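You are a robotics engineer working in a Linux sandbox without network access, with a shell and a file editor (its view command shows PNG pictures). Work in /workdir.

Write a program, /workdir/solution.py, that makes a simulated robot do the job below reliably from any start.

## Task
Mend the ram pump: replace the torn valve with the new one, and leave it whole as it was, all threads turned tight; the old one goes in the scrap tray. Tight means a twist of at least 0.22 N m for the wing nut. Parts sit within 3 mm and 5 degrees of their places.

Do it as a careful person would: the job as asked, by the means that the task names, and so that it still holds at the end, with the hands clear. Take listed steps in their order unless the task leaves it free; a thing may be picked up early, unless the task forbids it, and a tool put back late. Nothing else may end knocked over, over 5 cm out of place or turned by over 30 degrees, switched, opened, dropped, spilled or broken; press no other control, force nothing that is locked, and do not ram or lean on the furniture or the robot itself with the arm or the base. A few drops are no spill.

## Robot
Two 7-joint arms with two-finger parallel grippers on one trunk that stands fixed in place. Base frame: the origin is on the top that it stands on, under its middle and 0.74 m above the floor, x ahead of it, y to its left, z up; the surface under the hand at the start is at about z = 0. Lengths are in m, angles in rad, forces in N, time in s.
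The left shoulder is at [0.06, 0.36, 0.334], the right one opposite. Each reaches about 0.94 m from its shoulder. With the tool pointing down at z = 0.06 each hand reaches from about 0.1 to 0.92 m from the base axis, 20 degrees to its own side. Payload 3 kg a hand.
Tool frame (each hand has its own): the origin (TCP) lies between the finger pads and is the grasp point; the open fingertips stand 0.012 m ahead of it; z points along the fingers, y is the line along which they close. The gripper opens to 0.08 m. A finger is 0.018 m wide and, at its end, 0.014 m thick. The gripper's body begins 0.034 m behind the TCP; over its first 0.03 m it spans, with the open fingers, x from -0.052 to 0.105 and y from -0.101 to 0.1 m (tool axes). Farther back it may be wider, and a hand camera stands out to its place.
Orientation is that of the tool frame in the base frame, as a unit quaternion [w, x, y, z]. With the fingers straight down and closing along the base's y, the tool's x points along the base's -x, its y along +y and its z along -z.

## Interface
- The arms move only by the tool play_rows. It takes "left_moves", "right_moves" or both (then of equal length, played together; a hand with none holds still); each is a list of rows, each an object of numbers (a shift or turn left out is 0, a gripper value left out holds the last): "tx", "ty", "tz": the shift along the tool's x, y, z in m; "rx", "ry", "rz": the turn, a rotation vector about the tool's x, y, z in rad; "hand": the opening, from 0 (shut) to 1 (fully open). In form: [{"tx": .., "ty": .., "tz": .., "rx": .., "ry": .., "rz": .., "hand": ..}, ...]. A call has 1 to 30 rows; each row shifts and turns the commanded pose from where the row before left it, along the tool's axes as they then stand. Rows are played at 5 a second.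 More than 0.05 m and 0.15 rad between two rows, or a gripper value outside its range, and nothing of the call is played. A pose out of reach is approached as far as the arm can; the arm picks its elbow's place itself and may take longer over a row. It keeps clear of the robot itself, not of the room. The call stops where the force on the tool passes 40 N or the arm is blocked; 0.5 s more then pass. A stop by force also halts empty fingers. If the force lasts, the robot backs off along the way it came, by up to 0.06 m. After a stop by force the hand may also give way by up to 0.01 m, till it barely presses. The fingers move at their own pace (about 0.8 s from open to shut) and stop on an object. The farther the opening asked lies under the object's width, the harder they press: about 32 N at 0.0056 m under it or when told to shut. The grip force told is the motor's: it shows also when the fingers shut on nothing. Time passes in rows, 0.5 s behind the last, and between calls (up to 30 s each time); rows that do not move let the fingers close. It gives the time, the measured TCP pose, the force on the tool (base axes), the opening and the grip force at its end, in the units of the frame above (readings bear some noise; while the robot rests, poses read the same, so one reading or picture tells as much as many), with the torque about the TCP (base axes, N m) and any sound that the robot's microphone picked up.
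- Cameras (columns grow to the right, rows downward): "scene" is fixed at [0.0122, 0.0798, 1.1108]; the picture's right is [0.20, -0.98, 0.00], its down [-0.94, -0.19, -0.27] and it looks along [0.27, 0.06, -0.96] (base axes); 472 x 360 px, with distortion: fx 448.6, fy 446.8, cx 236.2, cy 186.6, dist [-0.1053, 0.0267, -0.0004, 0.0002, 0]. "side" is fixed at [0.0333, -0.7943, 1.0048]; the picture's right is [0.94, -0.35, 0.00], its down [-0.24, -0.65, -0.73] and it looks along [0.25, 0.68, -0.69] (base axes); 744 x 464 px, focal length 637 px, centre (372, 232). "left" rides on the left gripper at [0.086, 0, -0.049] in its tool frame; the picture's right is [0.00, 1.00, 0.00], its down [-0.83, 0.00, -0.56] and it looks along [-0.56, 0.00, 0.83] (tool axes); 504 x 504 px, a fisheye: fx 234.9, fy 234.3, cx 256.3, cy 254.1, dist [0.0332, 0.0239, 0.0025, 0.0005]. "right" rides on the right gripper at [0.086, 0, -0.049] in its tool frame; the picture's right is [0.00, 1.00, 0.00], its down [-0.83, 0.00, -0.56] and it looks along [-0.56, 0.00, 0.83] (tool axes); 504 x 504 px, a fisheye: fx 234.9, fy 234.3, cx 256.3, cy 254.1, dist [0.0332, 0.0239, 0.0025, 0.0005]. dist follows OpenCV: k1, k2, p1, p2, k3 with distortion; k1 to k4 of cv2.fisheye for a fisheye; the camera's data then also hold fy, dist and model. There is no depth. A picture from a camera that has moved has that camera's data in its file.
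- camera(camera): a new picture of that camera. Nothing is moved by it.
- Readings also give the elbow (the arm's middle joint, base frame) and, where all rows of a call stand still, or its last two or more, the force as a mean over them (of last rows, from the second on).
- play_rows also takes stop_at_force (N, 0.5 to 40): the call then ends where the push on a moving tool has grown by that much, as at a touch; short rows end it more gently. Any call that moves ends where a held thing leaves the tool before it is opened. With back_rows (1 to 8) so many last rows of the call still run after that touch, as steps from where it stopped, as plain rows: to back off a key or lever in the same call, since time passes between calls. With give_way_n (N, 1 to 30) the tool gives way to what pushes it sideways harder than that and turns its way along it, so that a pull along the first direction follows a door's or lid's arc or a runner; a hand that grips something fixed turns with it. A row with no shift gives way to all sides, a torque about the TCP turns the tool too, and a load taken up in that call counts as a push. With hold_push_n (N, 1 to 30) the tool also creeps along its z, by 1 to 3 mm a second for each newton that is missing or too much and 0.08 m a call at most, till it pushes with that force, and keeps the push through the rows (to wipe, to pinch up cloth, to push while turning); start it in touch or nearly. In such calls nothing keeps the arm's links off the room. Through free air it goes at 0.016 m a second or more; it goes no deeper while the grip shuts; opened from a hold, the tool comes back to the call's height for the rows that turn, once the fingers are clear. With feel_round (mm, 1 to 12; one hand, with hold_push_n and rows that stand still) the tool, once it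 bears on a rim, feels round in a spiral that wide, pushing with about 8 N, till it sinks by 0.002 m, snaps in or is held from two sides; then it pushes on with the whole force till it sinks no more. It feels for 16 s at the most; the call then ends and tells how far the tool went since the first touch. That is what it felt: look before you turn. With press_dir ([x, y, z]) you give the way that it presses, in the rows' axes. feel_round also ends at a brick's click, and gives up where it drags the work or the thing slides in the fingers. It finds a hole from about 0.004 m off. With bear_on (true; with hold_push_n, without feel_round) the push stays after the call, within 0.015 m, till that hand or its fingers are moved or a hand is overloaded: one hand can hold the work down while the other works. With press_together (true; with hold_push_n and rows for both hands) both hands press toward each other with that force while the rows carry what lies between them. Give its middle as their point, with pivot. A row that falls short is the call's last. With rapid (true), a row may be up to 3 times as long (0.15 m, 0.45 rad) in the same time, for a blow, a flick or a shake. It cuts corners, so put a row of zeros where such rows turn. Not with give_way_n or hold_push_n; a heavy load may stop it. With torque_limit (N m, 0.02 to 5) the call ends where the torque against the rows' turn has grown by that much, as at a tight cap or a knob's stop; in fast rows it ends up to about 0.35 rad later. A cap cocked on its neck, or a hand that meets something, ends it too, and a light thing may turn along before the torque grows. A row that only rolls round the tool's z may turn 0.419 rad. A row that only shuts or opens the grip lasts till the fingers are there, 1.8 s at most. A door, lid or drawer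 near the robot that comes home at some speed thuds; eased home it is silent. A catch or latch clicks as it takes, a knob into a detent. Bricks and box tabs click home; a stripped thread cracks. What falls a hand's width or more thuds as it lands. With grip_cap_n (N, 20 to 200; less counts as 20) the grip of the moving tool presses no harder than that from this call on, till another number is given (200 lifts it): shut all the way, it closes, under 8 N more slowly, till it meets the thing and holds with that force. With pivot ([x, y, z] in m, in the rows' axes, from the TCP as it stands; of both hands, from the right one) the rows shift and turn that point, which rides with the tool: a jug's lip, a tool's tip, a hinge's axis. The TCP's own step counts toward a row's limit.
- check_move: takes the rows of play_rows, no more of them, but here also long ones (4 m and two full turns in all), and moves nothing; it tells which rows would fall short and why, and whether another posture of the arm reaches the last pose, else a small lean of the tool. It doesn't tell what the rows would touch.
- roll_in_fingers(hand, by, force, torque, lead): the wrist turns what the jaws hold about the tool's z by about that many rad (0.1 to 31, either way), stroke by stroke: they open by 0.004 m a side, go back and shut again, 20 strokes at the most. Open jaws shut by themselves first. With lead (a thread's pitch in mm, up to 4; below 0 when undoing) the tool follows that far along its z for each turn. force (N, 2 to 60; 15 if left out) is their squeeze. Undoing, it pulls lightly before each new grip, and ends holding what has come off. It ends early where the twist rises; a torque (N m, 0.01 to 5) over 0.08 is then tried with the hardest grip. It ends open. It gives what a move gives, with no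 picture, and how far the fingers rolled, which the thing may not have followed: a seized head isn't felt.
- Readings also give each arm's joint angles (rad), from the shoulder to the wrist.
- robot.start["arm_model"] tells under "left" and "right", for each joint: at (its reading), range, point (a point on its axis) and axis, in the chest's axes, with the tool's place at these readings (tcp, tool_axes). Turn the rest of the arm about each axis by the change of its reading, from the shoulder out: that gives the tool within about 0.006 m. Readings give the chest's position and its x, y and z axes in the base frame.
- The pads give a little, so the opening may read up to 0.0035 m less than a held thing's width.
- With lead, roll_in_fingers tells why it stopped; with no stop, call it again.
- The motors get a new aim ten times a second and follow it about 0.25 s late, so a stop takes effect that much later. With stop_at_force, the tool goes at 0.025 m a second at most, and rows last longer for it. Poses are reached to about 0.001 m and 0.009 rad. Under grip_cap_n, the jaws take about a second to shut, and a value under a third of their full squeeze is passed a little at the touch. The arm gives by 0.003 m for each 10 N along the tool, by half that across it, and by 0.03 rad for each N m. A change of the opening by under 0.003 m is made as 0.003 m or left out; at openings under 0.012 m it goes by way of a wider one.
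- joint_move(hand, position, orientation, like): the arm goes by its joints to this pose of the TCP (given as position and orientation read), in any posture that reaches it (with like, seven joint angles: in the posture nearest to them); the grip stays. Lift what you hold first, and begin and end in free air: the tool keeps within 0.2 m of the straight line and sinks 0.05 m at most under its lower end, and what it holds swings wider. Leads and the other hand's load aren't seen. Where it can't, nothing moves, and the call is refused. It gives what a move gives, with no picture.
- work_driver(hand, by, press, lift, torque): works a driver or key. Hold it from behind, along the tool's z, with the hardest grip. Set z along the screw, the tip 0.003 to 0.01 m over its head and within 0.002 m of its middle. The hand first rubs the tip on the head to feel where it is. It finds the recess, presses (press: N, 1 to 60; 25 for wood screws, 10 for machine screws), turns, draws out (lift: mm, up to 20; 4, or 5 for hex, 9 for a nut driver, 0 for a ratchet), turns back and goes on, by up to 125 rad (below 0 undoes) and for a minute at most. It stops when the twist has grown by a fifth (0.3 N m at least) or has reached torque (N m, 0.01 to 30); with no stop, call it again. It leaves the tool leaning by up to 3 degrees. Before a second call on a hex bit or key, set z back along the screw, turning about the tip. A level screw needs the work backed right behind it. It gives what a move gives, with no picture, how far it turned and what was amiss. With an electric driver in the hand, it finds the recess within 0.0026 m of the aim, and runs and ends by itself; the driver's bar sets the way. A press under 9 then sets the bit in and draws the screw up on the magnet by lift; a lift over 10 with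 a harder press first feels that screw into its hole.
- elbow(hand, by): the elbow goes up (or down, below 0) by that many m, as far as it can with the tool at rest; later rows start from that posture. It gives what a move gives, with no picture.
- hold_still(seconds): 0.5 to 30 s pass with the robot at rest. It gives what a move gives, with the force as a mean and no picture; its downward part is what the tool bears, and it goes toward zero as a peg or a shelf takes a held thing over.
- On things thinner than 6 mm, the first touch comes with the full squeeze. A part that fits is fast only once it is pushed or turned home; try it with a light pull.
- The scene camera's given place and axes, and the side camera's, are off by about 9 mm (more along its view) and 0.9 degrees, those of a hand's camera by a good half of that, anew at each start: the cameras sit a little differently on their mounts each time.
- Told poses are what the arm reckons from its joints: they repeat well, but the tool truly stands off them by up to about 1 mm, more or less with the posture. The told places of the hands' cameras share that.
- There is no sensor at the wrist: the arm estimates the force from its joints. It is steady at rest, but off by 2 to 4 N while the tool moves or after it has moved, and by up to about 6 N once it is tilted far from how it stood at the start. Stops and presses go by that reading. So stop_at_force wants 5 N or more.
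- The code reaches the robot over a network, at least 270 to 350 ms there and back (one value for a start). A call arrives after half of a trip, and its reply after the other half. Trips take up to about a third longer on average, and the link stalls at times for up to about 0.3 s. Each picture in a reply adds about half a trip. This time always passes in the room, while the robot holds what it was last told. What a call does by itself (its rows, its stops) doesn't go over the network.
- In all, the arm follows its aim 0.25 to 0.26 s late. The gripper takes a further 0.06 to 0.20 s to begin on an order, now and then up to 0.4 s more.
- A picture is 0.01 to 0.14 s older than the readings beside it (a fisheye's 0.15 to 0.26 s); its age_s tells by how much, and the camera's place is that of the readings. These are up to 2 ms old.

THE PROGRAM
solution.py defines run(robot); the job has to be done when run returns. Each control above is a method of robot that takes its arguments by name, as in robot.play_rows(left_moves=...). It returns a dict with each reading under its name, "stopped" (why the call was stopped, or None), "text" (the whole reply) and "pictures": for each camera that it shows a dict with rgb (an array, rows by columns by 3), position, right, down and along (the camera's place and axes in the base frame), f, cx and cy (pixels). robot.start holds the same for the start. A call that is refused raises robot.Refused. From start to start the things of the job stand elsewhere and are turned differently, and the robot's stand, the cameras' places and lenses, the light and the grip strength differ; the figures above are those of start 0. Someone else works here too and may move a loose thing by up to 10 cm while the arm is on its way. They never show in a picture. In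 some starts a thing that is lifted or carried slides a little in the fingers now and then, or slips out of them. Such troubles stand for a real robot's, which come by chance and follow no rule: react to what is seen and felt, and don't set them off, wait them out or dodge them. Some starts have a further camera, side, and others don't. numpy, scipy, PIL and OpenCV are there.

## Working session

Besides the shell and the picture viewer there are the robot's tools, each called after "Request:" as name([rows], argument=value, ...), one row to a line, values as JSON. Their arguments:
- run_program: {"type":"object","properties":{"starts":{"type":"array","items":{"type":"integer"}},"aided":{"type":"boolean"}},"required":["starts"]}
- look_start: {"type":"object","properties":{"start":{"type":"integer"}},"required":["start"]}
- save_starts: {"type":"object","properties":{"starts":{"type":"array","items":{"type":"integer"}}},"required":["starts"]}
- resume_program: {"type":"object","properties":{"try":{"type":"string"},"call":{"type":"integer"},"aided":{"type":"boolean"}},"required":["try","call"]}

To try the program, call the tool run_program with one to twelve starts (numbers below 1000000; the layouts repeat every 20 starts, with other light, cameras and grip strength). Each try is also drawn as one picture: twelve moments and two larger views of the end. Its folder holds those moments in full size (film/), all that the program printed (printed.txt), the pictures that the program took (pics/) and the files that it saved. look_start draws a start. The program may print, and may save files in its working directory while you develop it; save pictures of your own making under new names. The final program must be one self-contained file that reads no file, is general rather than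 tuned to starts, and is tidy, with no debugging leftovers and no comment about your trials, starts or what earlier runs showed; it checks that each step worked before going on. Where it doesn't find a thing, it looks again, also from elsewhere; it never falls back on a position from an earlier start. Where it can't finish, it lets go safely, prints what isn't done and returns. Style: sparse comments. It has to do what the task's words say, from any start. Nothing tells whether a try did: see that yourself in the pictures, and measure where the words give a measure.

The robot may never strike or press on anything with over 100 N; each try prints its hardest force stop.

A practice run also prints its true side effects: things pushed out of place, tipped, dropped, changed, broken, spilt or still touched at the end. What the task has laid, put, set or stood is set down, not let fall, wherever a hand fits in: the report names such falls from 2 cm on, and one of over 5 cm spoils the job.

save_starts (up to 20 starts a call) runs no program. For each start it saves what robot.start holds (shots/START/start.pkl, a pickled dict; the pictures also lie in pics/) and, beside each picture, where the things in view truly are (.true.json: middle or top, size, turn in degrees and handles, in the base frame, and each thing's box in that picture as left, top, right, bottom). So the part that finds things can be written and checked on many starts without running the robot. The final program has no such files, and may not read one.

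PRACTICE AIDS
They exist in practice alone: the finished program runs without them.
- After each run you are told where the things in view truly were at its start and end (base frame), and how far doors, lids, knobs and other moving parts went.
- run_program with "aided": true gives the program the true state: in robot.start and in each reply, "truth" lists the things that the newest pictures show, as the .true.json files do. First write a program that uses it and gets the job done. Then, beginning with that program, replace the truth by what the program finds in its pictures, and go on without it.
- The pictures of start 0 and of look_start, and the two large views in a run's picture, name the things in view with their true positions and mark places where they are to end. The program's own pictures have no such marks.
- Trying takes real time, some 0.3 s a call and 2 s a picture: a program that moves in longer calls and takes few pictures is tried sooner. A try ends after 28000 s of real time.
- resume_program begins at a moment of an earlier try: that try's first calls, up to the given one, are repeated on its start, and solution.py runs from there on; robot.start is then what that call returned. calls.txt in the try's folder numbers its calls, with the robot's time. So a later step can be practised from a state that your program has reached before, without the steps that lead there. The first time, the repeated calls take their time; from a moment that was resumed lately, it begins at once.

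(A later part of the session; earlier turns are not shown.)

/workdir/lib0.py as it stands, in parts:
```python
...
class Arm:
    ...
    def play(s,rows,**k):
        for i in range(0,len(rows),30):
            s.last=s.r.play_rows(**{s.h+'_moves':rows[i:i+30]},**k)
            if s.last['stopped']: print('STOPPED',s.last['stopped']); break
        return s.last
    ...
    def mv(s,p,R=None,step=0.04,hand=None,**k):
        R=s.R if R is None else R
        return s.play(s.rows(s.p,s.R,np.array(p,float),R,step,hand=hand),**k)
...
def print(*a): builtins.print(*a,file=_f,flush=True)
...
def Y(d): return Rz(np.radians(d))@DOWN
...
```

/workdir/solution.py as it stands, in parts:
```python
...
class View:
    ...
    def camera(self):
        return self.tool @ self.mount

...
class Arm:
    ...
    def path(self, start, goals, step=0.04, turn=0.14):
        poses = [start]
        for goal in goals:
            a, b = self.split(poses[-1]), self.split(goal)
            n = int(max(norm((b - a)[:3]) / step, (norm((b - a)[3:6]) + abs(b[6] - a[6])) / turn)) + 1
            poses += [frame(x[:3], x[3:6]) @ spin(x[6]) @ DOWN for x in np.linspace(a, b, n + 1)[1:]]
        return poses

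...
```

```bash
cd /workdir; cut -c1-230 runs/016_start0/log.txt; cat runs/016_start9/log.txt runs/016_start11/log.txt
```

```text
  34   50  find_pump (369.5 119.8 -0.2 y90.0 t0.0)
  34   50  > take_off wing nut
  38   63   see_nut h0.17 y90.4 q0.71 TRUE-est [ 0.4  0.2 -0.5] tilt 0 yaw -90.0
  47   76   . {'torque_limit': 1.2} z207.9 F [1.5, -2.0, -0.7] Mz -0.07 w 0.0252 
  49   79   wrench False y150.3 Mz 0.0
  53   83   see_nut h0.44 y149.7 q0.65 TRUE-est [0.4 0.2 0.3] tilt 0 yaw -30.0
  58   90   close_on held(0.68 0.12 15.90 lean -0.3 -0.4) w39.3 g32 F[ 5.   0.  -1.5] 
  67  100   see_nut h0.92 y-82.2 q0.65 TRUE-est [ 0.4  0.2 -0.2] tilt 0 yaw 99.0
  70  104   close_on held(0.52 -0.00 15.77 lean 0.2 0.0) w39.0 g32 F[ 0.9 -1.1 -0.5] 
  78  115   see_nut h1.38 y101.5 q0.66 TRUE-est [0.4 0.2 0.3] tilt 0 yaw -80.0
  83  121   close_on held(-0.00 -0.01 16.11 lean 0.2 0.0) w39.3 g31 F[ 0.6 -1.  -0.4] 
  91  132   see_nut h2.07 y-80.5 q0.65 TRUE-est [ 0.4  0.2 -0.4] tilt 0 yaw 98.0
  94  136   close_on held(0.10 0.01 15.82 lean -0.3 -0.0) w39.3 g32 F[ 0.2 -2.8 -1.6] 
 101  146   see_nut h2.60 y97.5 q0.63 TRUE-est [0.4 0.2 0.1] tilt 0 yaw -83.0
 104  149   close_on held(0.73 0.06 16.10 lean 0.1 -0.2) w39.3 g32 F[ 0.1 -2.1  1.1] 
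 111  159   see_nut h3.27 y-81.8 q0.67 TRUE-est [0.4 0.2 0.4] tilt 0 yaw 99.0
 114  163   close_on held(-0.06 -0.00 16.02 lean 0.1 0.0) w39.0 g31 F[-0.2 -2.7 -1.5] 
 121  173   see_nut h3.92 y99.3 q0.66 TRUE-est [ 0.4  0.2 -0.2] tilt 0 yaw -80.0
 124  177   close_on held(0.18 -0.03 16.08 lean 0.1 0.1) w39.3 g31 F[ 0.9 -1.3 -1.8] 
 133  189   see_nut h4.43 y-80.6 q0.66 TRUE-est [0.4 0.2 0.3] tilt 0 yaw 100.0
 136  193   close_on held(0.19 -0.01 15.97 lean 0.2 0.0) w39.0 g32 F[ 0.4 -1.8  0. ] 
 145  205   see_nut h5.15 y98.7 q0.66 TRUE-est [0.4 0.2 0.5] tilt 0 yaw -81.0
 151  212   close_on held(-0.66 -0.04 15.85 lean 0.2 0.1) w39.3 g32 F[ 1.2 -2.2 -0.5] 
 153  216   is_free False F[ 6.4  2.1 -7.3]
 159  223   see_nut h5.72 y-80.5 q0.68 TRUE-est [ 0.4  0.2 -0. ] tilt 0 yaw 100.0
 164  229   close_on held(-0.18 0.02 15.88 lean 0.4 -0.1) w39.0 g32 F[ 1.6 -1.9 -1.3] 
 166  233   is_free False F[ 2.5  0.3 -6.1]
 172  240   see_nut h6.48 y98.3 q0.63 TRUE-est [0.4 0.2 0.2] tilt 0 yaw -81.0
 175  244   close_on held(0.73 -0.00 16.35 lean 0.1 0.0) w39.3 g32 F[ 0.4 -0.6 -0.6] 
 177  248   is_free False F[-0.7  0.1 -5.9]
 185  257   see_nut h6.91 y-80.6 q0.65 TRUE-est [ 0.4  0.2 -0.2] tilt 0 yaw 100.0
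 188  262   close_on held(0.30 0.04 15.92 lean -0.2 -0.1) w39.0 g32 F[ 0.7 -1.6 -0.3] 
 190  265   is_free True F[ 1.3 -1.5 -1.8]
 193  268   check_hold held(-0.05 0.18 15.91 lean -0.2 -0.1) q0.71 w39.0 TRUE-est [0.5 0.7 0.3] tilt 0 yaw -80.0
 193  268  > park wing nut
 194  268   choose [186.2 -36.   15.7   0.2   0.   -0.  135. ]
 198  275   check_hold held(-0.12 0.13 15.90 lean -0.1 -0.1) q0.74 w39.0 TRUE-est [ 0.4 -0.2  0.5] tilt 0 yaw -134.0
 199  278   . {'stop_at_force': 6} z15.7 F [1.1, -2.4, 1.7] Mz -0.02 w 0.039 stopped in row 9 (right hand): the force on the tool changed by as much as was asked; the commanded pose now lies on the row's line, as far along as the 
 201  281  park (186.1 -35.8 -0.2 y44.9 t0.0)
 201  281  > take_off wing nut
 205  287   see_nut h0.24 y90.2 q0.73 TRUE-est [ 0.5  0.2 -0.5] tilt 0 yaw -90.0
 212  298   . {'torque_limit': 1.2} z208.6 F [0.2, -1.6, 0.1] Mz -0.01 w 0.0255 
 214  301   wrench False y149.9 Mz 0.11
 221  308   see_nut h0.07 y148.9 q0.66 TRUE-est [0.5 0.2 0.6] tilt 0 yaw -30.0
 227  316   close_on held(-0.12 -0.06 15.94 lean 0.1 0.2) w39.0 g32 F[ 0.5 -0.7  0.3] 
 233  324   see_nut h0.71 y-73.7 q0.64 TRUE-est [ 0.5  0.2 -0. ] tilt 0 yaw 106.0
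 236  329   close_on held(0.23 -0.06 15.89 lean -0.1 0.2) w39.0 g32 F[ 0.1 -0.4 -0.9] 
 245  341   see_nut h1.41 y103.8 q0.64 TRUE-est [0.5 0.2 0.3] tilt 0 yaw -75.0
 248  345   close_on held(0.16 0.00 16.10 lean -0.1 -0.0) w39.3 g32 F[ 0.7 -0.8 -0.8] 
 257  356   see_nut h2.28 y-74.7 q0.65 TRUE-est [ 0.5  0.2 -0.6] tilt 0 yaw 106.0
 260  360   close_on held(0.17 0.03 15.93 lean 0.0 -0.1) w39.3 g31 F[ 1.6 -1.5  0.3] 
 269  372   see_nut h2.81 y104.7 q0.63 TRUE-est [ 0.5  0.2 -0.1] tilt 0 yaw -74.0
 275  380   close_on held(-0.75 -0.00 15.50 lean 0.0 0.0) w39.0 g33 F[ 1.5 -2.3 -0.6] 
 282  390   see_nut h3.18 y-74.1 q0.64 TRUE-est [0.5 0.2 0.5] tilt 0 yaw 106.0
 285  394   close_on held(0.07 0.03 17.13 lean 0.0 -0.1) w39.3 g32 F[ 3.3 -1.4  0.7] 
 292  404   see_nut h3.89 y105.9 q0.66 TRUE-est [ 0.5  0.2 -0.2] tilt 0 yaw -74.0
 298  411   close_on held(0.84 0.03 15.50 lean 0.0 -0.1) w39.3 g32 F[ 0.4 -6.1  0.3] 
 305  421   see_nut h4.67 y-75.5 q0.66 TRUE-est [0.5 0.2 0. ] tilt 0 yaw 105.0
 311  429   close_on held(-0.70 0.06 15.32 lean 0.3 -0.2) w39.3 g32 F[ 0.6 -3.8 -0.1] 
 313  432   is_free False F[ 5.4  1.2 -6.3]
 318  439   see_nut h5.16 y105.9 q0.66 TRUE-est [0.5 0.2 0.5] tilt 0 yaw -74.0
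 321  443   close_on held(-0.01 -0.04 15.83 lean 0.2 0.1) w39.0 g32 F[ 1.  -1.7 -0.1] 
 323  447   is_free False F[ 2.5  0.4 -7.4]
 331  456   see_nut h5.76 y-75.3 q0.66 TRUE-est [ 0.5  0.2 -0.1] tilt 0 yaw 105.0
 337  463   close_on held(0.46 -0.03 15.33 lean -0.1 0.1) w39.3 g32 F[ 0.6 -2.9  0.2] 
 339  467   is_free False F[ 0.7  1.  -6.8]
 345  474   see_nut h6.26 y105.1 q0.63 TRUE-est [0.5 0.2 0.4] tilt 0 yaw -75.0
 348  479   close_on held(-0.31 -0.03 16.01 lean -0.1 0.1) w39.3 g32 F[ 0.6 -5.6 -0.4] 
 350  483   is_free False F[ 3.6 -1.8 -6.4]
 355  489   see_nut h7.00 y-74.9 q0.67 TRUE-est [ 0.5  0.2 -0.3] tilt 0 yaw 106.0
 361  497   close_on held(-0.60 -0.01 16.28 lean 0.2 0.0) w39.3 g31 F[-0.3 -0.4  0.7] 
 363  500   is_free True F[ 0.4 -1.2 -0.9]
 366  503   check_hold held(-0.61 -0.06 16.26 lean 0.3 0.0) q0.69 w39.3 TRUE-est [0.3 0.6 0.3] tilt 0 yaw -75.0
 366  503  > park wing nut
 367  503   choose [ 389.9 -252.5   16.1   -0.3    0.     0.    90. ]
 371  511   check_hold held(-1.07 -0.09 16.24 lean 0.3 0.0) q0.68 w39.0 TRUE-est [0.9 0.2 0.9] tilt 0 yaw -180.0
 372  515   . {'stop_at_force': 6} z16.0 F [0.6, -2.2, -0.9] Mz 0.14 w 0.039 stopped in row 9 (right hand): the force on the tool changed by as much as was asked; the commanded pose now lies on the row's line, as far along as the 
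 374  518  park (389.8 -250.7 -0.2 y-0.1 t0.0)
 374  518  > take_off yoke
 382  531   . {'stop_at_force': 8} z196.2 F [1.2, -1.1, -1.2] Mz 0.04 w 0.0501 
 387  537   close_on held(0.32 -0.02 13.50 lean -0.2 0.1) w29.7 g32 F[-0.9 -2.4 -0.4] 
 390  540   check_hold held(1.10 0.03 13.44 lean -0.1 0.1) q0.79 w29.7 TRUE-est [0.3 1.1 0.3] tilt 0 yaw -90.0
 390  540  > park yoke
 391  540   choose [ 540.6 -275.1   13.2    0.1    0.    -0.    60. ]
 395  548   check_hold held(1.21 -0.03 13.38 lean -0.2 0.1) q0.65 w29.7 TRUE-est [0.4 1.2 0.1] tilt 0 yaw -120.0
 396  551   . {'stop_at_force': 6} z13.6 F [0.7, -1.6, -3.4] Mz 0.09 w 0.0297 stopped in row 9 (right hand): the force on the tool changed by as much as was asked; the commanded pose now lies on the row's line, as far along as the
 398  554  park (540.2 -276.2 -0.2 y59.8 t0.0)
 398  554  > take_off air dome
 406  567   . {'stop_at_force': 8} z165.7 F [0.6, -1.0, -0.1] Mz 0.08 w 0.0798 
 411  573   close_on held(0.78 -0.86 95.90 lean -0.0 0.5) w57.0 g32 F[-0.5 -0.3 -0.2] 
 414  576   check_hold held(0.76 -0.92 95.85 lean 0.0 0.5) q0.64 w57.0 TRUE-est [ 0.9 -0.1  0.2] tilt 0 yaw -90.0
 414  576  > park air dome
 415  576   choose [600.   78.8  95.7  -0.    0.5   0.   90. ]
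 416  580   . {} z346.2 F [1.2, -1.8, 0.4] Mz 0.06 w 0.0 heard: thud | stopped in row 11 (right hand): the held thing left the tool; the commanded pose is now the measured one
 416  580   !! TROUBLE in park : a move was stopped: stopped in row 11 (right hand): the held thing left the tool; the commanded pose is now the measured one | tool (586.7 80.9 346.1 y-92.4 t179.5) w 0.0
 416  580  END cpu 9
  34   49  !! TROUBLE in find_pump : the scrap tray was not found | tool (258.3 65.4 380.5 y-175.3 t179.6) w 0.0801
  34   49  END cpu 5
  34   49  !! TROUBLE in find_pump : the scrap tray was not found | tool (371.8 167.9 380.0 y179.5 t179.8) w 0.08
  34   49  END cpu 2
```

View /workdir/runs/016_start0/film.png

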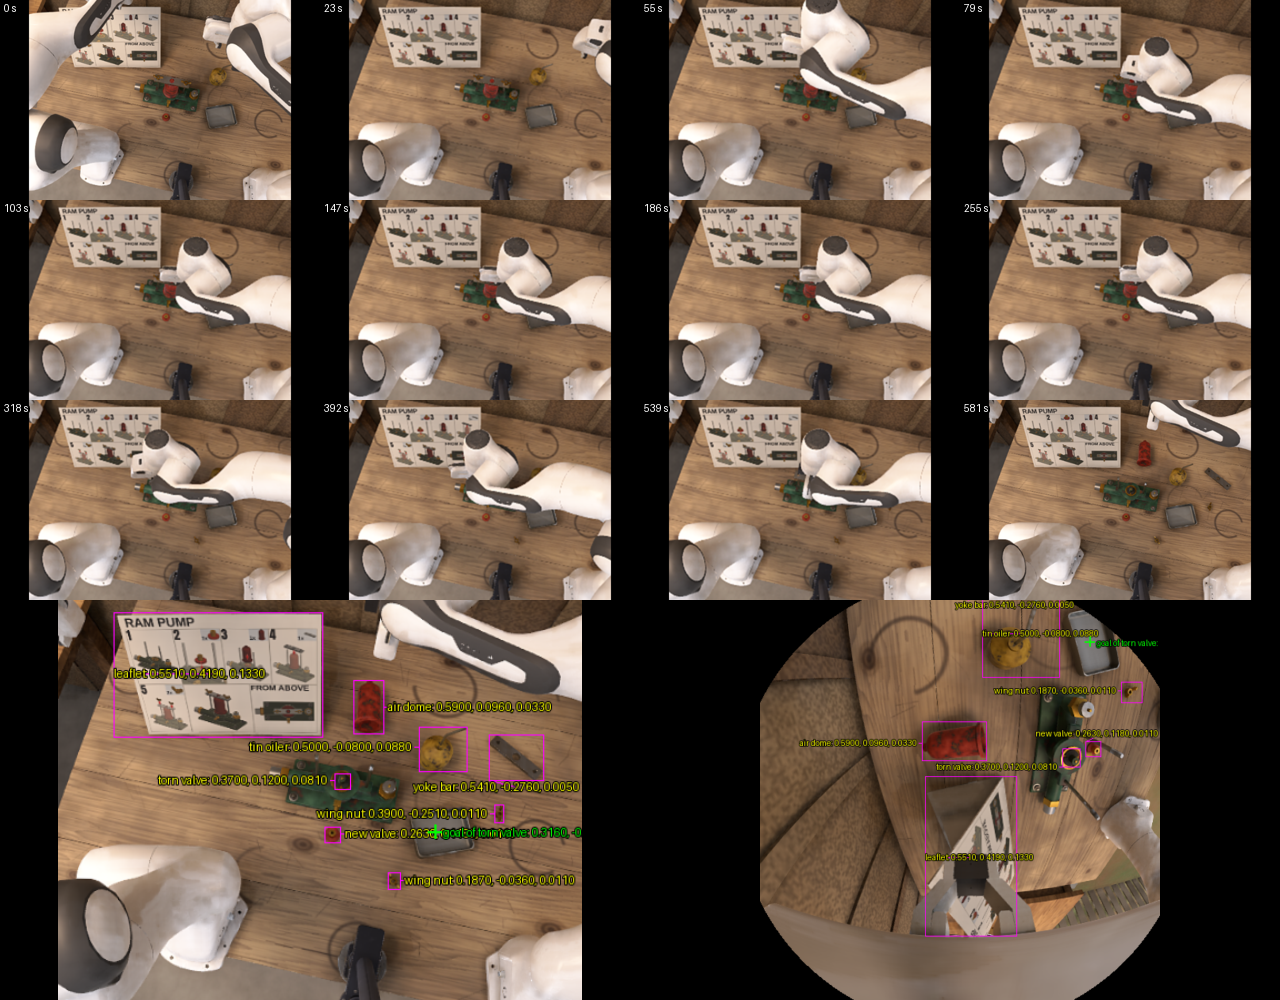

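```bash
cd /workdir && tail -8 runs/016_start0/calls.txt | cut -c1-400; cat lib0.py > solution.py; cat >> solution.py <<'E'
import os
def run(robot):
    print(list(robot.start), os.getcwd(), os.path.exists('/workdir/dev.py'))
    a=Arm(robot,'right')
    def st(t):
        r=robot.camera(camera='right');d=[x for x in r['truth'] if x['name']=='air dome']
        print(t,a.last['clock'],a.p,a.last['right_width'],a.last['right_grip_force'],a.last['right_force'],d and (np.array(d[0]['centre'])-a.p).round(4),d and d[0]['tilt'])
    a.play([{}]*2);st('start')
    a.mv([0.37,0.12,0.34],step=0.01);st('up')
    for k in range(3):
        a.play([{}]*15);st('still')
    for k,s in enumerate([0.01,0.01,0.02,0.02,0.04,0.04,0.04,0.04,0.04,0.04]):
        r=a.mv([0.58,0.08,0.34] if k%2==0 else [0.37,0.12,0.34],Y(90 if k%2==0 else 55),step=s);st('move %s'%s)
        if r['stopped']: break
E
```

```text
409 570.5 s play_rows
410 571.5 s play_rows
411 573.4 s play_rows
412 575.1 s play_rows
413 576.1 s play_rows
414 576.4 s camera
415 577.2 s check_move
416 580.5 s play_rows
```

Request:
resume_program(try="016_start0", call=414, aided=true)

```text
start 0: the program ran to its end; ended at 600 s after 12 calls; force stops 0; side effects: none; picture: runs/017_start0/film.png
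truly, at the start (base frame, m): new valve middle [0.263, 0.118, 0.011], turned -72.0 degrees; air dome middle [0.37, 0.12, 0.132], turned -90.0 degrees; yoke bar middle [0.37, 0.12, 0.187], turned -90.0 degrees; wing nut middle [0.37, 0.175, 0.202], turned -90.0 degrees; wing nut middle [0.37, 0.065, 0.202], turned -90.0 degrees; ram scrap top [0.316, -0.123, 0.004], turned -68.0 degrees; leaflet middle [0.551, 0.419, 0.133], turned -79.0 degrees; tin oiler middle [0.5, -0.08, 0.088], turned -86.0 degrees
truly, at the end (base frame, m): new valve middle [0.263, 0.118, 0.011], turned -72.0 degrees; air dome middle [0.567, 0.071, 0.031], turned -111.0 degrees; yoke bar middle [0.541, -0.276, 0.005], turned -120.0 degrees; wing nut middle [0.39, -0.251, 0.011], turned 180.0 degrees; wing nut middle [0.187, -0.036, 0.011], turned -134.0 degrees; torn valve middle [0.37, 0.12, 0.081], turned -90.0 degrees; ram scrap top [0.316, -0.123, 0.004], turned -68.0 degrees; tin oiler middle [0.5, -0.08, 0.088], turned -86.0 degrees; leaflet middle [0.551, 0.419, 0.133], turned -79.0 degrees; scrap tray middle [0.316, -0.123, 0.014], turned -68.0 degrees
```

```bash
cd /workdir; cat runs/017*/log.txt | cut -c1-600
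```

```text
['stopped', 'text', 'clock', 'left_position', 'left_orientation', 'left_force', 'left_moment', 'left_width', 'left_grip_force', 'left_joint angles', 'left_elbow', 'right_position', 'right_orientation', 'right_force', 'right_moment', 'right_width', 'right_grip_force', 'right_joint angles', 'right_elbow', 'chest position', 'chest axes', 'taken', 'truth', 'pictures', 'arm_model'] /workdir/runs/017_start0 True
start 577.7 [0.3701 0.1199 0.1839] 0.057 32.1 [0.3, -1.0, -6.2] [-0.0001 -0.0009 -0.0339] 0
up 582.3 [0.3688 0.1199 0.3409] 0.057 32.0 [0.0, -2.1, -6.6] [ 0.0002  0.0001 -0.0339] 0
still 586.5 [0.3689 0.1199 0.3406] 0.057 31.6 [0.2, -2.1, -6.5] [ 0.0001  0.0001 -0.0336] 0
still 590.8 [0.3689 0.1199 0.3407] 0.057 31.4 [0.2, -2.1, -6.3] [ 0.0001  0.0001 -0.0337] 0
still 595.2 [0.369  0.1198 0.3406] 0.057 32.0 [0.2, -2.2, -6.6] [ 0.      0.0002 -0.0336] 0
STOPPED stopped in row 14 (right hand): the held thing left the tool; the commanded pose is now the measured one
move 0.01 599.4 [0.5025 0.0944 0.3405] 0.0126 0.2 [0.6, -1.1, -3.0] [ 0.0675 -0.0234 -0.3065] 92
```

```bash
cd /workdir && cat lib0.py > solution.py; cat >> solution.py <<'E'
def run(robot):
    a=Arm(robot,'right');print(robot.start['taken'])
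    def st(t):
        r=robot.camera(camera='right');d=[x for x in r['truth'] if x['name']=='air dome']
        print(t,a.last['clock'],a.p,a.last['right_width'],a.last['right_grip_force'],a.last['right_force'],d and (np.array(d[0]['centre'])-a.p).round(4),d and d[0]['tilt'])
    a.play([{}]*2);st('start')
    a.mv([0.37,0.12,0.2],step=0.01);st('up')
    a.mv([0.49,0.10,0.2],step=0.01);st('out')
    a.mv([0.49,0.10,0.106],step=0.01);st('low')
    for k in range(14):
        r=a.mv([0.5,0.06,0.106] if k%2==0 else [0.56,0.10,0.106],step=0.015);st('move')
        if r['stopped']: break
E
```

```text
(no output)
```

Request:
resume_program(try="016_start0", call=414, aided=true)

```text
start 0: the program ran to its end; ended at 606 s after 24 calls; force stops 0; side effects: none; picture: runs/018_start0/film.png
truly, at the start (base frame, m): new valve middle [0.263, 0.118, 0.011], turned -72.0 degrees; air dome middle [0.37, 0.12, 0.132], turned -90.0 degrees; yoke bar middle [0.37, 0.12, 0.187], turned -90.0 degrees; wing nut middle [0.37, 0.175, 0.202], turned -90.0 degrees; wing nut middle [0.37, 0.065, 0.202], turned -90.0 degrees; ram scrap top [0.316, -0.123, 0.004], turned -68.0 degrees; leaflet middle [0.551, 0.419, 0.133], turned -79.0 degrees; tin oiler middle [0.5, -0.08, 0.088], turned -86.0 degrees
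truly, at the end (base frame, m): new valve middle [0.263, 0.118, 0.011], turned -72.0 degrees; air dome middle [0.491, 0.036, 0.031], turned -41.0 degrees; yoke bar middle [0.541, -0.276, 0.005], turned -120.0 degrees; wing nut middle [0.39, -0.251, 0.011], turned 180.0 degrees; wing nut middle [0.187, -0.036, 0.011], turned -134.0 degrees; torn valve middle [0.37, 0.12, 0.081], turned -90.0 degrees; ram scrap top [0.316, -0.123, 0.004], turned -68.0 degrees; tin oiler middle [0.5, -0.08, 0.088], turned -86.0 degrees; scrap tray middle [0.316, -0.123, 0.014], turned -68.0 degrees; leaflet middle [0.551, 0.419, 0.133], turned -79.0 degrees
```

```bash
cd /workdir; cat runs/018*/log.txt | cut -c1-300
```

```text
start 577.7 [0.3701 0.1197 0.1838] 0.057 31.4 [0.3, -1.0, -6.2] [-0.0001 -0.0007 -0.0338] 0
up 579.5 [0.3698 0.12   0.2004] 0.057 32.0 [1.5, -1.4, -6.6] [ 0.0002 -0.001  -0.0344] 0
out 583.4 [0.4903 0.0995 0.1988] 0.057 32.2 [-0.1, -2.2, -5.1] [-0.0003 -0.0005 -0.0338] 0
low 586.7 [0.4894 0.1    0.1065] 0.057 32.0 [0.1, -1.4, -5.3] [-0.0004  0.     -0.0335] 0
move 588.6 [0.4998 0.06   0.1058] 0.057 32.4 [1.2, -1.8, -4.5] [ 0.0012  0.     -0.0328] 0
move 590.9 [0.56   0.1003 0.1074] 0.0549 24.5 [-0.3, -0.5, -0.2] [-0.006  -0.0093 -0.0454] 0
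move 593.3 [0.5018 0.0596 0.1079] 0.0543 30.7 [3.2, 0.4, 7.3] [-0.0068 -0.0096 -0.0459] 0
move 595.7 [0.5585 0.0995 0.108 ] 0.0543 29.8 [-2.2, -4.8, 9.7] [-0.0065 -0.0095 -0.046 ] 0
move 598.0 [0.5033 0.0617 0.1084] 0.0543 30.3 [5.3, 2.4, 14.4] [-0.0063 -0.0087 -0.0464] 0
move 600.2 [0.5557 0.0986 0.0962] 0.0534 27.5 [-0.1, -1.0, -1.3] [-0.0227 -0.0316 -0.0312] 52
move 603.0 [0.5027 0.0604 0.11  ] 0.0525 31.1 [2.6, 0.7, 1.6] [-0.0187 -0.0284 -0.04  ] 37
STOPPED stopped in row 4 (right hand): the held thing left the tool; the commanded pose is now the measured one
move 605.0 [0.5393 0.0853 0.1052] 0.0156 0.1 [-0.9, -1.3, -0.4] [-0.0483 -0.0493 -0.0742] 94
```

```bash
cd /workdir && cat build.sh && wc -l src/* && cat src/a_head.py src/b_shapes.py src/c_vision.py
```

```text
#!/bin/sh
cd /workdir
cat src/[a-y]_*.py > solution.py
[ "$1" = final ] || cat src/z_dev.py >> solution.py
python3 -c "import solution" && rm -f log.txt rec.bin; wc -l solution.py
   70 src/a_head.py
  112 src/b_shapes.py
  184 src/c_vision.py
  123 src/d_arm.py
   49 src/e_bench.py
  441 src/f_job.py
   70 src/z_dev.py
 1049 total
"""Mends the ram pump: nuts, yoke and dome off, valve changed, everything back on and tight."""
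import itertools

import cv2
import numpy as np
from numpy.linalg import inv, norm
from scipy import ndimage
from scipy.spatial import ConvexHull
from scipy.spatial.transform import Rotation

MM = 0.001
DEG = np.pi / 180
UP = np.array([0.0, 0.0, 1.0])


class Trouble(Exception):
    """A step did not work out."""


# ---------------------------------------------------------------- geometry

def frame(p=(0, 0, 0), turn=(0, 0, 0)):
    T = np.eye(4)
    turn = np.array(turn, float)
    T[:3, :3] = cv2.Rodrigues(turn)[0] if turn.ndim == 1 else turn
    T[:3, 3] = p
    return T


def spin(angle):
    return frame(turn=(0, 0, angle))


def shifted(T, by):
    return frame(by) @ T


def apply(T, P):
    return np.asarray(P, float) @ T[:3, :3].T + T[:3, 3]


def rotvec(R):
    return Rotation.from_matrix(R[:3, :3]).as_rotvec()


def wrap(angle, period=2 * np.pi):
    return (angle + period / 2) % period - period / 2


def swing(a, b):
    """The least turn from direction a to direction b."""
    axis = np.cross(a, b)
    return axis / max(norm(axis), 1e-9) * np.arctan2(norm(axis), a @ b)


def heading(T):
    return np.arctan2(T[1, 0], T[0, 0])


def tilt(T):
    return np.arccos(np.clip(T[2, 2], -1, 1))


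DOWN = frame(turn=(0, np.pi, 0))


def tool_at(p, yaw, lean=0.0):
    """Fingers down; a positive lean about the closing line raises the camera's side."""
    return frame(p, (0, 0, yaw)) @ DOWN @ frame(turn=(0, lean, 0))


# ---------------------------------------------------------------- shapes (in mm, origin under the middle)

def ring(r, z, x=0.0, n=24):
    a = np.arange(n) * 2 * np.pi / n
    return np.c_[x + r * np.cos(a), r * np.sin(a), np.full(n, z)]


def lathe(*profile, x=0.0):
    return np.vstack([ring(r * 1.005, z, x) for r, z in profile])


def box(xs, ys, zs):
    return np.array(list(itertools.product(xs, ys, zs)), float)


class Shape:
    """Convex solids, and further lines given as (points, outward normal)."""

    def __init__(self, solids, lines=(), step=1.0):
        self.solids, self.lines = solids, list(lines)
        self.planes, edges = [], []
        for corners in solids:
            hull = ConvexHull(corners)
            self.planes.append(np.unique(hull.equations.round(6), axis=0) * [1, 1, 1, MM])
            normals = hull.equations[:, :3]
            for i, face in enumerate(hull.simplices):
                for k, j in enumerate(hull.neighbors[i]):
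                    if j > i and normals[i] @ normals[j] < 0.99999:
                        edges.append((*corners[np.delete(face, k)], normals[i], normals[j], normals[i] @ normals[j] < 0.8))
        for points, normal in lines:
            points = np.array(points, float)
            edges += [(a, b, normal, normal, True) for a, b in zip(points, points[1:])]
        rows = []
        for a, b, left, right, sharp in edges:
            length = norm(b - a)
            n = max(1, round(length / step))
            rows += [np.r_[(a + t * (b - a)) * MM, (b - a) / length, left, right, sharp, length * MM / n]
                     for t in (np.arange(n) + 0.5) / n]
        self.rows = np.array(rows)
        self.points = self.rows[:, :3]

    def hides(self, P, eye):
        hidden = np.zeros(len(P), bool)
        for planes in self.planes:
            a = P @ planes[:, :3].T + planes[:, 3] + 0.2 * MM
            b = planes[:, :3] @ eye + planes[:, 3] + 0.2 * MM
            t = a / (a - b + 1e-12)
            enter = np.where((a > 0) & (b <= 0), t, 0).max(1)
            leave = np.where((a <= 0) & (b > 0), t, 1).min(1)
            hidden |= (enter < leave) & ~((a > 0) & (b > 0)).any(1)
        return hidden

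    def edges(self, eye):
        """Points, directions and lengths of the edges that show from the eye."""
        rows = self.rows
        left, right = (((eye - self.points) * rows[:, k:k + 3]).sum(1) > 0 for k in (6, 9))
        rows = rows[(left != right) | (left & (rows[:, 12] > 0))]
        rows = rows[~self.hides(rows[:, :3], eye)]
        return rows[:, :3], rows[:, 3:6], rows[:, 13]


def hole(r, z, x=0.0, side=1):
    points = ring(r, z, x)
    return np.vstack([points, points[:1]]), side * UP


def raised(shape, z):
    return ([corners + z * UP for corners in shape.solids],
            [(points + z * UP, normal) for points, normal in shape.lines])


STUD_X, SEAT_Z, YOKE_Z, NUT_Z, STUD_TOP = 55, 70, 182, 192, 202.5
WING = ((6, 1), (19.7, 10.5), (19.7, 21), (12.3, 21), (6, 8.7))
NUT = Shape([lathe((8.3, 0), (8.2, 11))]
            + [np.array([(s * r, y, z) for r, z in WING for y in (-1.5, 1.5)]) for s in (1, -1)],
            [hole(3.8, 11), hole(3.8, 0, side=-1)], 0.7)
VALVE = Shape([lathe((18, 0), (18, 3.9)), lathe((7.6, 3.9), (7.6, 21.8))],
              [hole(3.2, 21.8), hole(3.2, 0, side=-1)], 0.8)
YOKE = Shape([box((-70, 70), (-15, 15), (0, 10))],
             [hole(r, z, x, side) for r, x in ((4.75, -STUD_X), (9.6, 0), (4.75, STUD_X))
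              for z, side in ((10, 1), (0, -1))], 1.2)
DOME = Shape([lathe((35.3, 0), (35.3, 5.3)),
              lathe((28.8, 5.3), (28.8, 92.6), (26.2, 102), (19.5, 108), (12.7, 112)),
              lathe((8.8, 112), (8.8, 122), (7, 124))], step=1.5)
STUDS = [lathe((4, 12), (4, STUD_TOP - 1), (3, STUD_TOP), x=x) for x in (-STUD_X, STUD_X)]
SEAT = Shape([lathe((40, -11.5), (40, 0)), lathe((25.6, 0), (25.6, 5)), lathe((3, 0), (3, 22.5), (1.5, 24.5))],
             [hole(21.3, 5)])
PUMP = Shape(raised(YOKE, YOKE_Z)[0] + raised(DOME, SEAT_Z)[0]
             + [lathe((8.3, NUT_Z), (8.2, NUT_Z + 11), x=x) for x in (-STUD_X, STUD_X)],
             raised(YOKE, YOKE_Z)[1], 1.5)
RIM = [(x + 8 * np.cos(a), y + 8 * np.sin(a)) for k, (x, y) in enumerate(((56, 41), (-56, 41), (-56, -41), (56, -41)))
       for a in (k + np.linspace(0, 1, 4)) * np.pi / 2]
TRAY = Shape([], [([(x, y, 28) for x, y in RIM + RIM[:1]], UP)], 3)


def finger_solids(width):
    a = width / MM / 2 - 0.3
    solids = []
    for s in (1, -1):
        solids += [box((-9.5, 9.5), (s * a, s * (a + 14.5)), (-6.5, 11.5)),
                   np.vstack([box((-9.5, 9.5), (s * (a + 8), s * (a + 14.5)), [-6]),
                              box((-11, 11), (s * (a + 16), s * (a + 27)), [-30])])]
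    return Shape(solids, step=6)


def finger_lines(width):
    a = width / MM / 2
    lines = (((9, 3, 9.3), (9, 11, 9.3)), ((9, 9.5, 8), (9, 9.6, -4)),
             ((7, 8.5, -6), (-7, 8.5, -6)), ((-8.2, 2, -6), (-8.2, 7, -6)))
    return Shape([], [([(x, s * (a + y), z) for x, y, z in line], -UP) for line in lines for s in (1, -1)], 0.8)


# ---------------------------------------------------------------- vision

MOUNT = frame((0.0861, 0, -0.0489), np.array([[0, 1, 0], [-0.8271, 0, -0.562], [-0.562, 0, 0.8271]]).T)


def sample(image, uv, how=cv2.INTER_LINEAR):
    flat = uv.reshape(-1, 2).astype(np.float32)
    rows = -(-len(flat) // 1024)
    out = cv2.remap(image, np.resize(flat, (max(rows, 1), 1024, 2)), None, how)
    return out.reshape(-1, *image.shape[2:])[:len(flat)].reshape(*uv.shape[:-1], *image.shape[2:])


class View:
    """One picture of the hand's fisheye camera."""

    def __init__(self, picture, width, mount):
        self.focal = np.array([picture['f'], picture.get('fy', picture['f'])])
        self.centre = np.array([picture['cx'], picture['cy']])
        self.dist = list(picture['dist'][:4])
        axes = Rotation.from_matrix(np.array([picture[k] for k in ('right', 'down', 'along')]).T).as_matrix()
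        self.tool = frame(picture['position'], axes) @ inv(MOUNT)
        self.mount, self.width, self.fingers = mount, width, finger_solids(width)
        rgb = cv2.GaussianBlur(picture['rgb'].astype(np.float32), (0, 0), 0.7)
        r, g, b = np.moveaxis(np.sqrt(rgb / 255 + 0.01), 2, 0)
        self.features = np.dstack([(r + g + b) / 3, 2.5 * (r - g), 2.5 * (b - (r + g) / 2)])
        v, u = np.indices(r.shape)
        self.inside = (np.hypot(u - self.centre[0], v - self.centre[1]) < 262) & (v < 400)
        self.open = self.inside & (v < 305)
        self.tints = self.classify(rgb + 4)
        self.grain = {}

    def classify(self, rgb):
        """Colour masks, judged against the colour of the table's wood."""
        a, b = np.log(rgb[..., 0] / rgb[..., 1]), np.log(rgb[..., 2] / rgb[..., 1])
        brown = self.open & (a > 0.08) & (a < 0.5) & (b < -0.1) & (b > -0.6)
        a0, b0 = (np.median(a[brown]), np.median(b[brown])) if brown.sum() > 500 else (0.23, -0.29)
        a, b = a - a0, b - b0
        pale = (b - a) / (a0 - b0)
        masks = dict(wood=(abs(a) < 0.14) & (pale < 0.22) & (b > -0.22),
                     red=(a > 0.3) & (a + b > 0.15),
                     brass=(b < -0.3) & (a + b < -0.2) & (a > -0.2),
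                     grey=(pale > 0.22) & (a > -0.38))
        return {name: (mask & self.inside).astype(np.float32) for name, mask in masks.items()}

    @property
    def camera(self):
        return self.tool @ self.mount

    def pixels(self, Q):
        r = np.maximum(np.hypot(Q[..., 0], Q[..., 1]), 1e-9)
        angle = np.minimum(np.arctan2(r, Q[..., 2]), 1.5)
        radius = angle * np.polyval(self.dist[::-1] + [1], angle * angle)
        return Q[..., :2] * (radius / r)[..., None] * self.focal + self.centre

    def project(self, P):
        return self.pixels(apply(inv(self.camera), P))

    def contour(self, shape, T, screens=None):
        """The shape's visible edges at pose T: points, pixels, normals and weights."""
        eye = self.camera[:3, 3]
        P, along, length = shape.edges(apply(inv(T), eye))
        placed = apply(T, P)
        uv = self.project(placed)
        keep = sample(self.inside.astype(np.float32), uv) > 0.99
        for screen, pose in [] if screens is None else [(self.fingers, self.tool), *screens]:
            keep &= ~screen.hides(apply(inv(pose), placed), apply(inv(pose), eye))
        tangent = (self.project(apply(T, P + 1e-4 * along)) - uv) * 1e4
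        scale = norm(tangent, axis=1) + 1e-9
        normal = tangent[:, ::-1] * [-1, 1] / scale[:, None]
        return P[keep], uv[keep], normal[keep], np.minimum(scale * length, 3)[keep]

    def support(self, uv, normal, blur):
        """How clearly an edge with this normal runs through each pixel, from -1 to 1."""
        if blur not in self.grain:
            gx, gy = (cv2.Sobel(self.features, cv2.CV_32F, *order, scale=0.25) for order in ((1, 0), (0, 1)))
            grain = np.dstack([(gx * gx - gy * gy).sum(2), (2 * gx * gy).sum(2)])
            grain /= (gx * gx + gy * gy).sum(2)[..., None] + 0.06 ** 2
            self.grain[blur] = cv2.GaussianBlur(grain, (0, 0), blur)
        nx, ny = normal.T
        return (sample(self.grain[blur], uv) * np.c_[nx * nx - ny * ny, 2 * nx * ny]).sum(-1)

    def snap(self, uv, normal, radius):
        """The nearest clear edge along each normal, and its weight."""
        s = np.arange(-2 * radius - 3, 2 * radius + 4) / 2
        profile = sample(self.features, uv[:, None] + normal[:, None] * s[:, None], cv2.INTER_CUBIC)
        slope, s = norm(profile[:, 4:] - profile[:, :-4], axis=2), s[3:-3]
        before, peak, after = slope[:, :-2], slope[:, 1:-1], slope[:, 2:]
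        score = ((peak >= before) & (peak > after)) * np.minimum(peak, 0.12) * np.exp(-(s / radius) ** 2)
        best = np.arange(len(uv)), score.argmax(1)
        before, peak, after, found = before[best], peak[best], after[best], score[best] > 0
        offset = s[best[1]] + found * 0.25 * (after - before) / np.maximum(2 * peak - before - after, 1e-6)
        return uv + normal * offset[:, None], found * np.clip((peak - 0.02) / 0.05, 0, 1)


def adjust(sights, spread, radii=(3, 2, 2, 1.5, 1.5)):
    """Least squares on edges. A sight is (view, shape, pose as a function of x, screens); x has this prior spread."""
    x = np.zeros(len(spread))
    for radius in radii:
        slopes, misses, weights = [], [], []
        for view, shape, pose, screens in sights:
            P, uv, normal, length = view.contour(shape, pose(x * spread), screens)
            edge, clear = view.snap(uv, normal, radius)
            moved = [view.project(apply(pose((x + 0.01 * e) * spread), P)) for e in np.eye(len(x))]
            slopes.append(np.array([((m - uv) * normal).sum(1) / 0.01 for m in moved]).T)
            misses.append(((uv - edge) * normal).sum(1))
            weights.append(clear * length)
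        J, miss, weight = (np.concatenate(k) for k in (slopes, misses, weights))
        step = np.zeros(len(x))
        for _ in range(6):
            Jw = J.T * 0.2 * weight / (1 + ((miss + J @ step) / (0.35 * radius)) ** 2)
            step = -np.linalg.solve(Jw @ J + np.eye(len(x)), Jw @ miss + x)
        x += step
    return x * spread


def refine(views, shape, T, spread, screens=(), about=None):
    """Fits a pose. The spread (mm along and degrees round the axes of the frame `about`) says how free it is."""
    about = frame(T[:3, 3]) if about is None else about
    rest = inv(about) @ T

    def pose(x):
        return about @ frame(x[:3], x[3:]) @ rest
    return pose(adjust([(view, shape, pose, screens) for view in views], np.array(spread) * np.repeat([MM, DEG], 3)))


def match(views, shape, T, screens=(), shifts=np.zeros((1, 3)), blur=0.5):
    """The mean edge support of the shape at pose T, for each shift of it."""
    total, count = np.zeros(len(shifts)), 10.0
    for view in views:
        P, _, normal, weight = view.contour(shape, T, screens)
        some = slice(None, None, 1 + len(P) * len(shifts) // 60000)
        total += view.support(view.project(apply(T, P[some]) + shifts[:, None]), normal[some], blur) @ weight[some]
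        count += weight[some].sum()
    return total / count


def grid(step, *reach):
    return box(*(np.arange(-(r // step), r // step + 1) * step for r in reach)) * MM


def search(views, shape, poses, shifts, refit, screens=(), blur=1.5, tries=4):
    """Tries each pose at each shift and refits the likeliest. Returns the best pose and its support."""
    scores = np.array([match(views, shape, T, screens, shifts, blur) for T in poses])
    found = []
    for _ in range(tries):
        i, k = np.unravel_index(scores.argmax(), scores.shape)
        T = refit(shifted(poses[i], shifts[k]))
        found.append((T, match(views, shape, T, screens)[0]))
        scores[i, norm(shifts - shifts[k], axis=1) < 3.1 * MM] = -1
    return max(found, key=lambda pair: pair[1])


def share(views, tint, P):
    """The share of the views that have P in their open part and see this tint there."""
    seen = count = 0.0
    for view in views:
        uv = view.project(P)
        inside = sample(view.open.astype(np.float32), uv)
        seen, count = seen + inside * sample(view.tints[tint], uv), count + inside
    return seen / np.maximum(count, 1)


def calibrate(views, pump=None):
    """Corrects the camera's mount, which all views share, by the fingers and, if given, the pump."""
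    mount = views[0].mount
    fingers = [finger_lines(view.width) for view in views]
    if pump is None:
        shifts = grid(1, 12, 12, 12)
        score = sum(match([v], lines, v.tool, None, shifts @ v.tool[:3, :3].T, 1.0) for v, lines in zip(views, fingers))
        mount[:3, 3] -= shifts[score.argmax()]

    def seen(view, T):
        return lambda x: view.tool @ inv(frame(x[:3], x[3:6])) @ inv(view.tool) @ T(x)

    def body(x):
        return pump @ frame(x[6:9], x[9] * UP)
    sights = [(v, lines, seen(v, lambda x, v=v: v.tool), None) for v, lines in zip(views, fingers)]
    sights += [] if pump is None else [(v, PUMP, seen(v, body), ()) for v in views]
    turn = 0.01 * DEG if pump is None else DEG
    x = adjust(sights, np.array([3 * MM] * 3 + [turn] * 3 + [4 * MM] * 3 + [3 * DEG]), (5, 4, 3, 3, 2, 2, 1.5, 1.5))
    mount[:] = frame(x[:3], x[3:6]) @ mount
    return None if pump is None else body(x)
```

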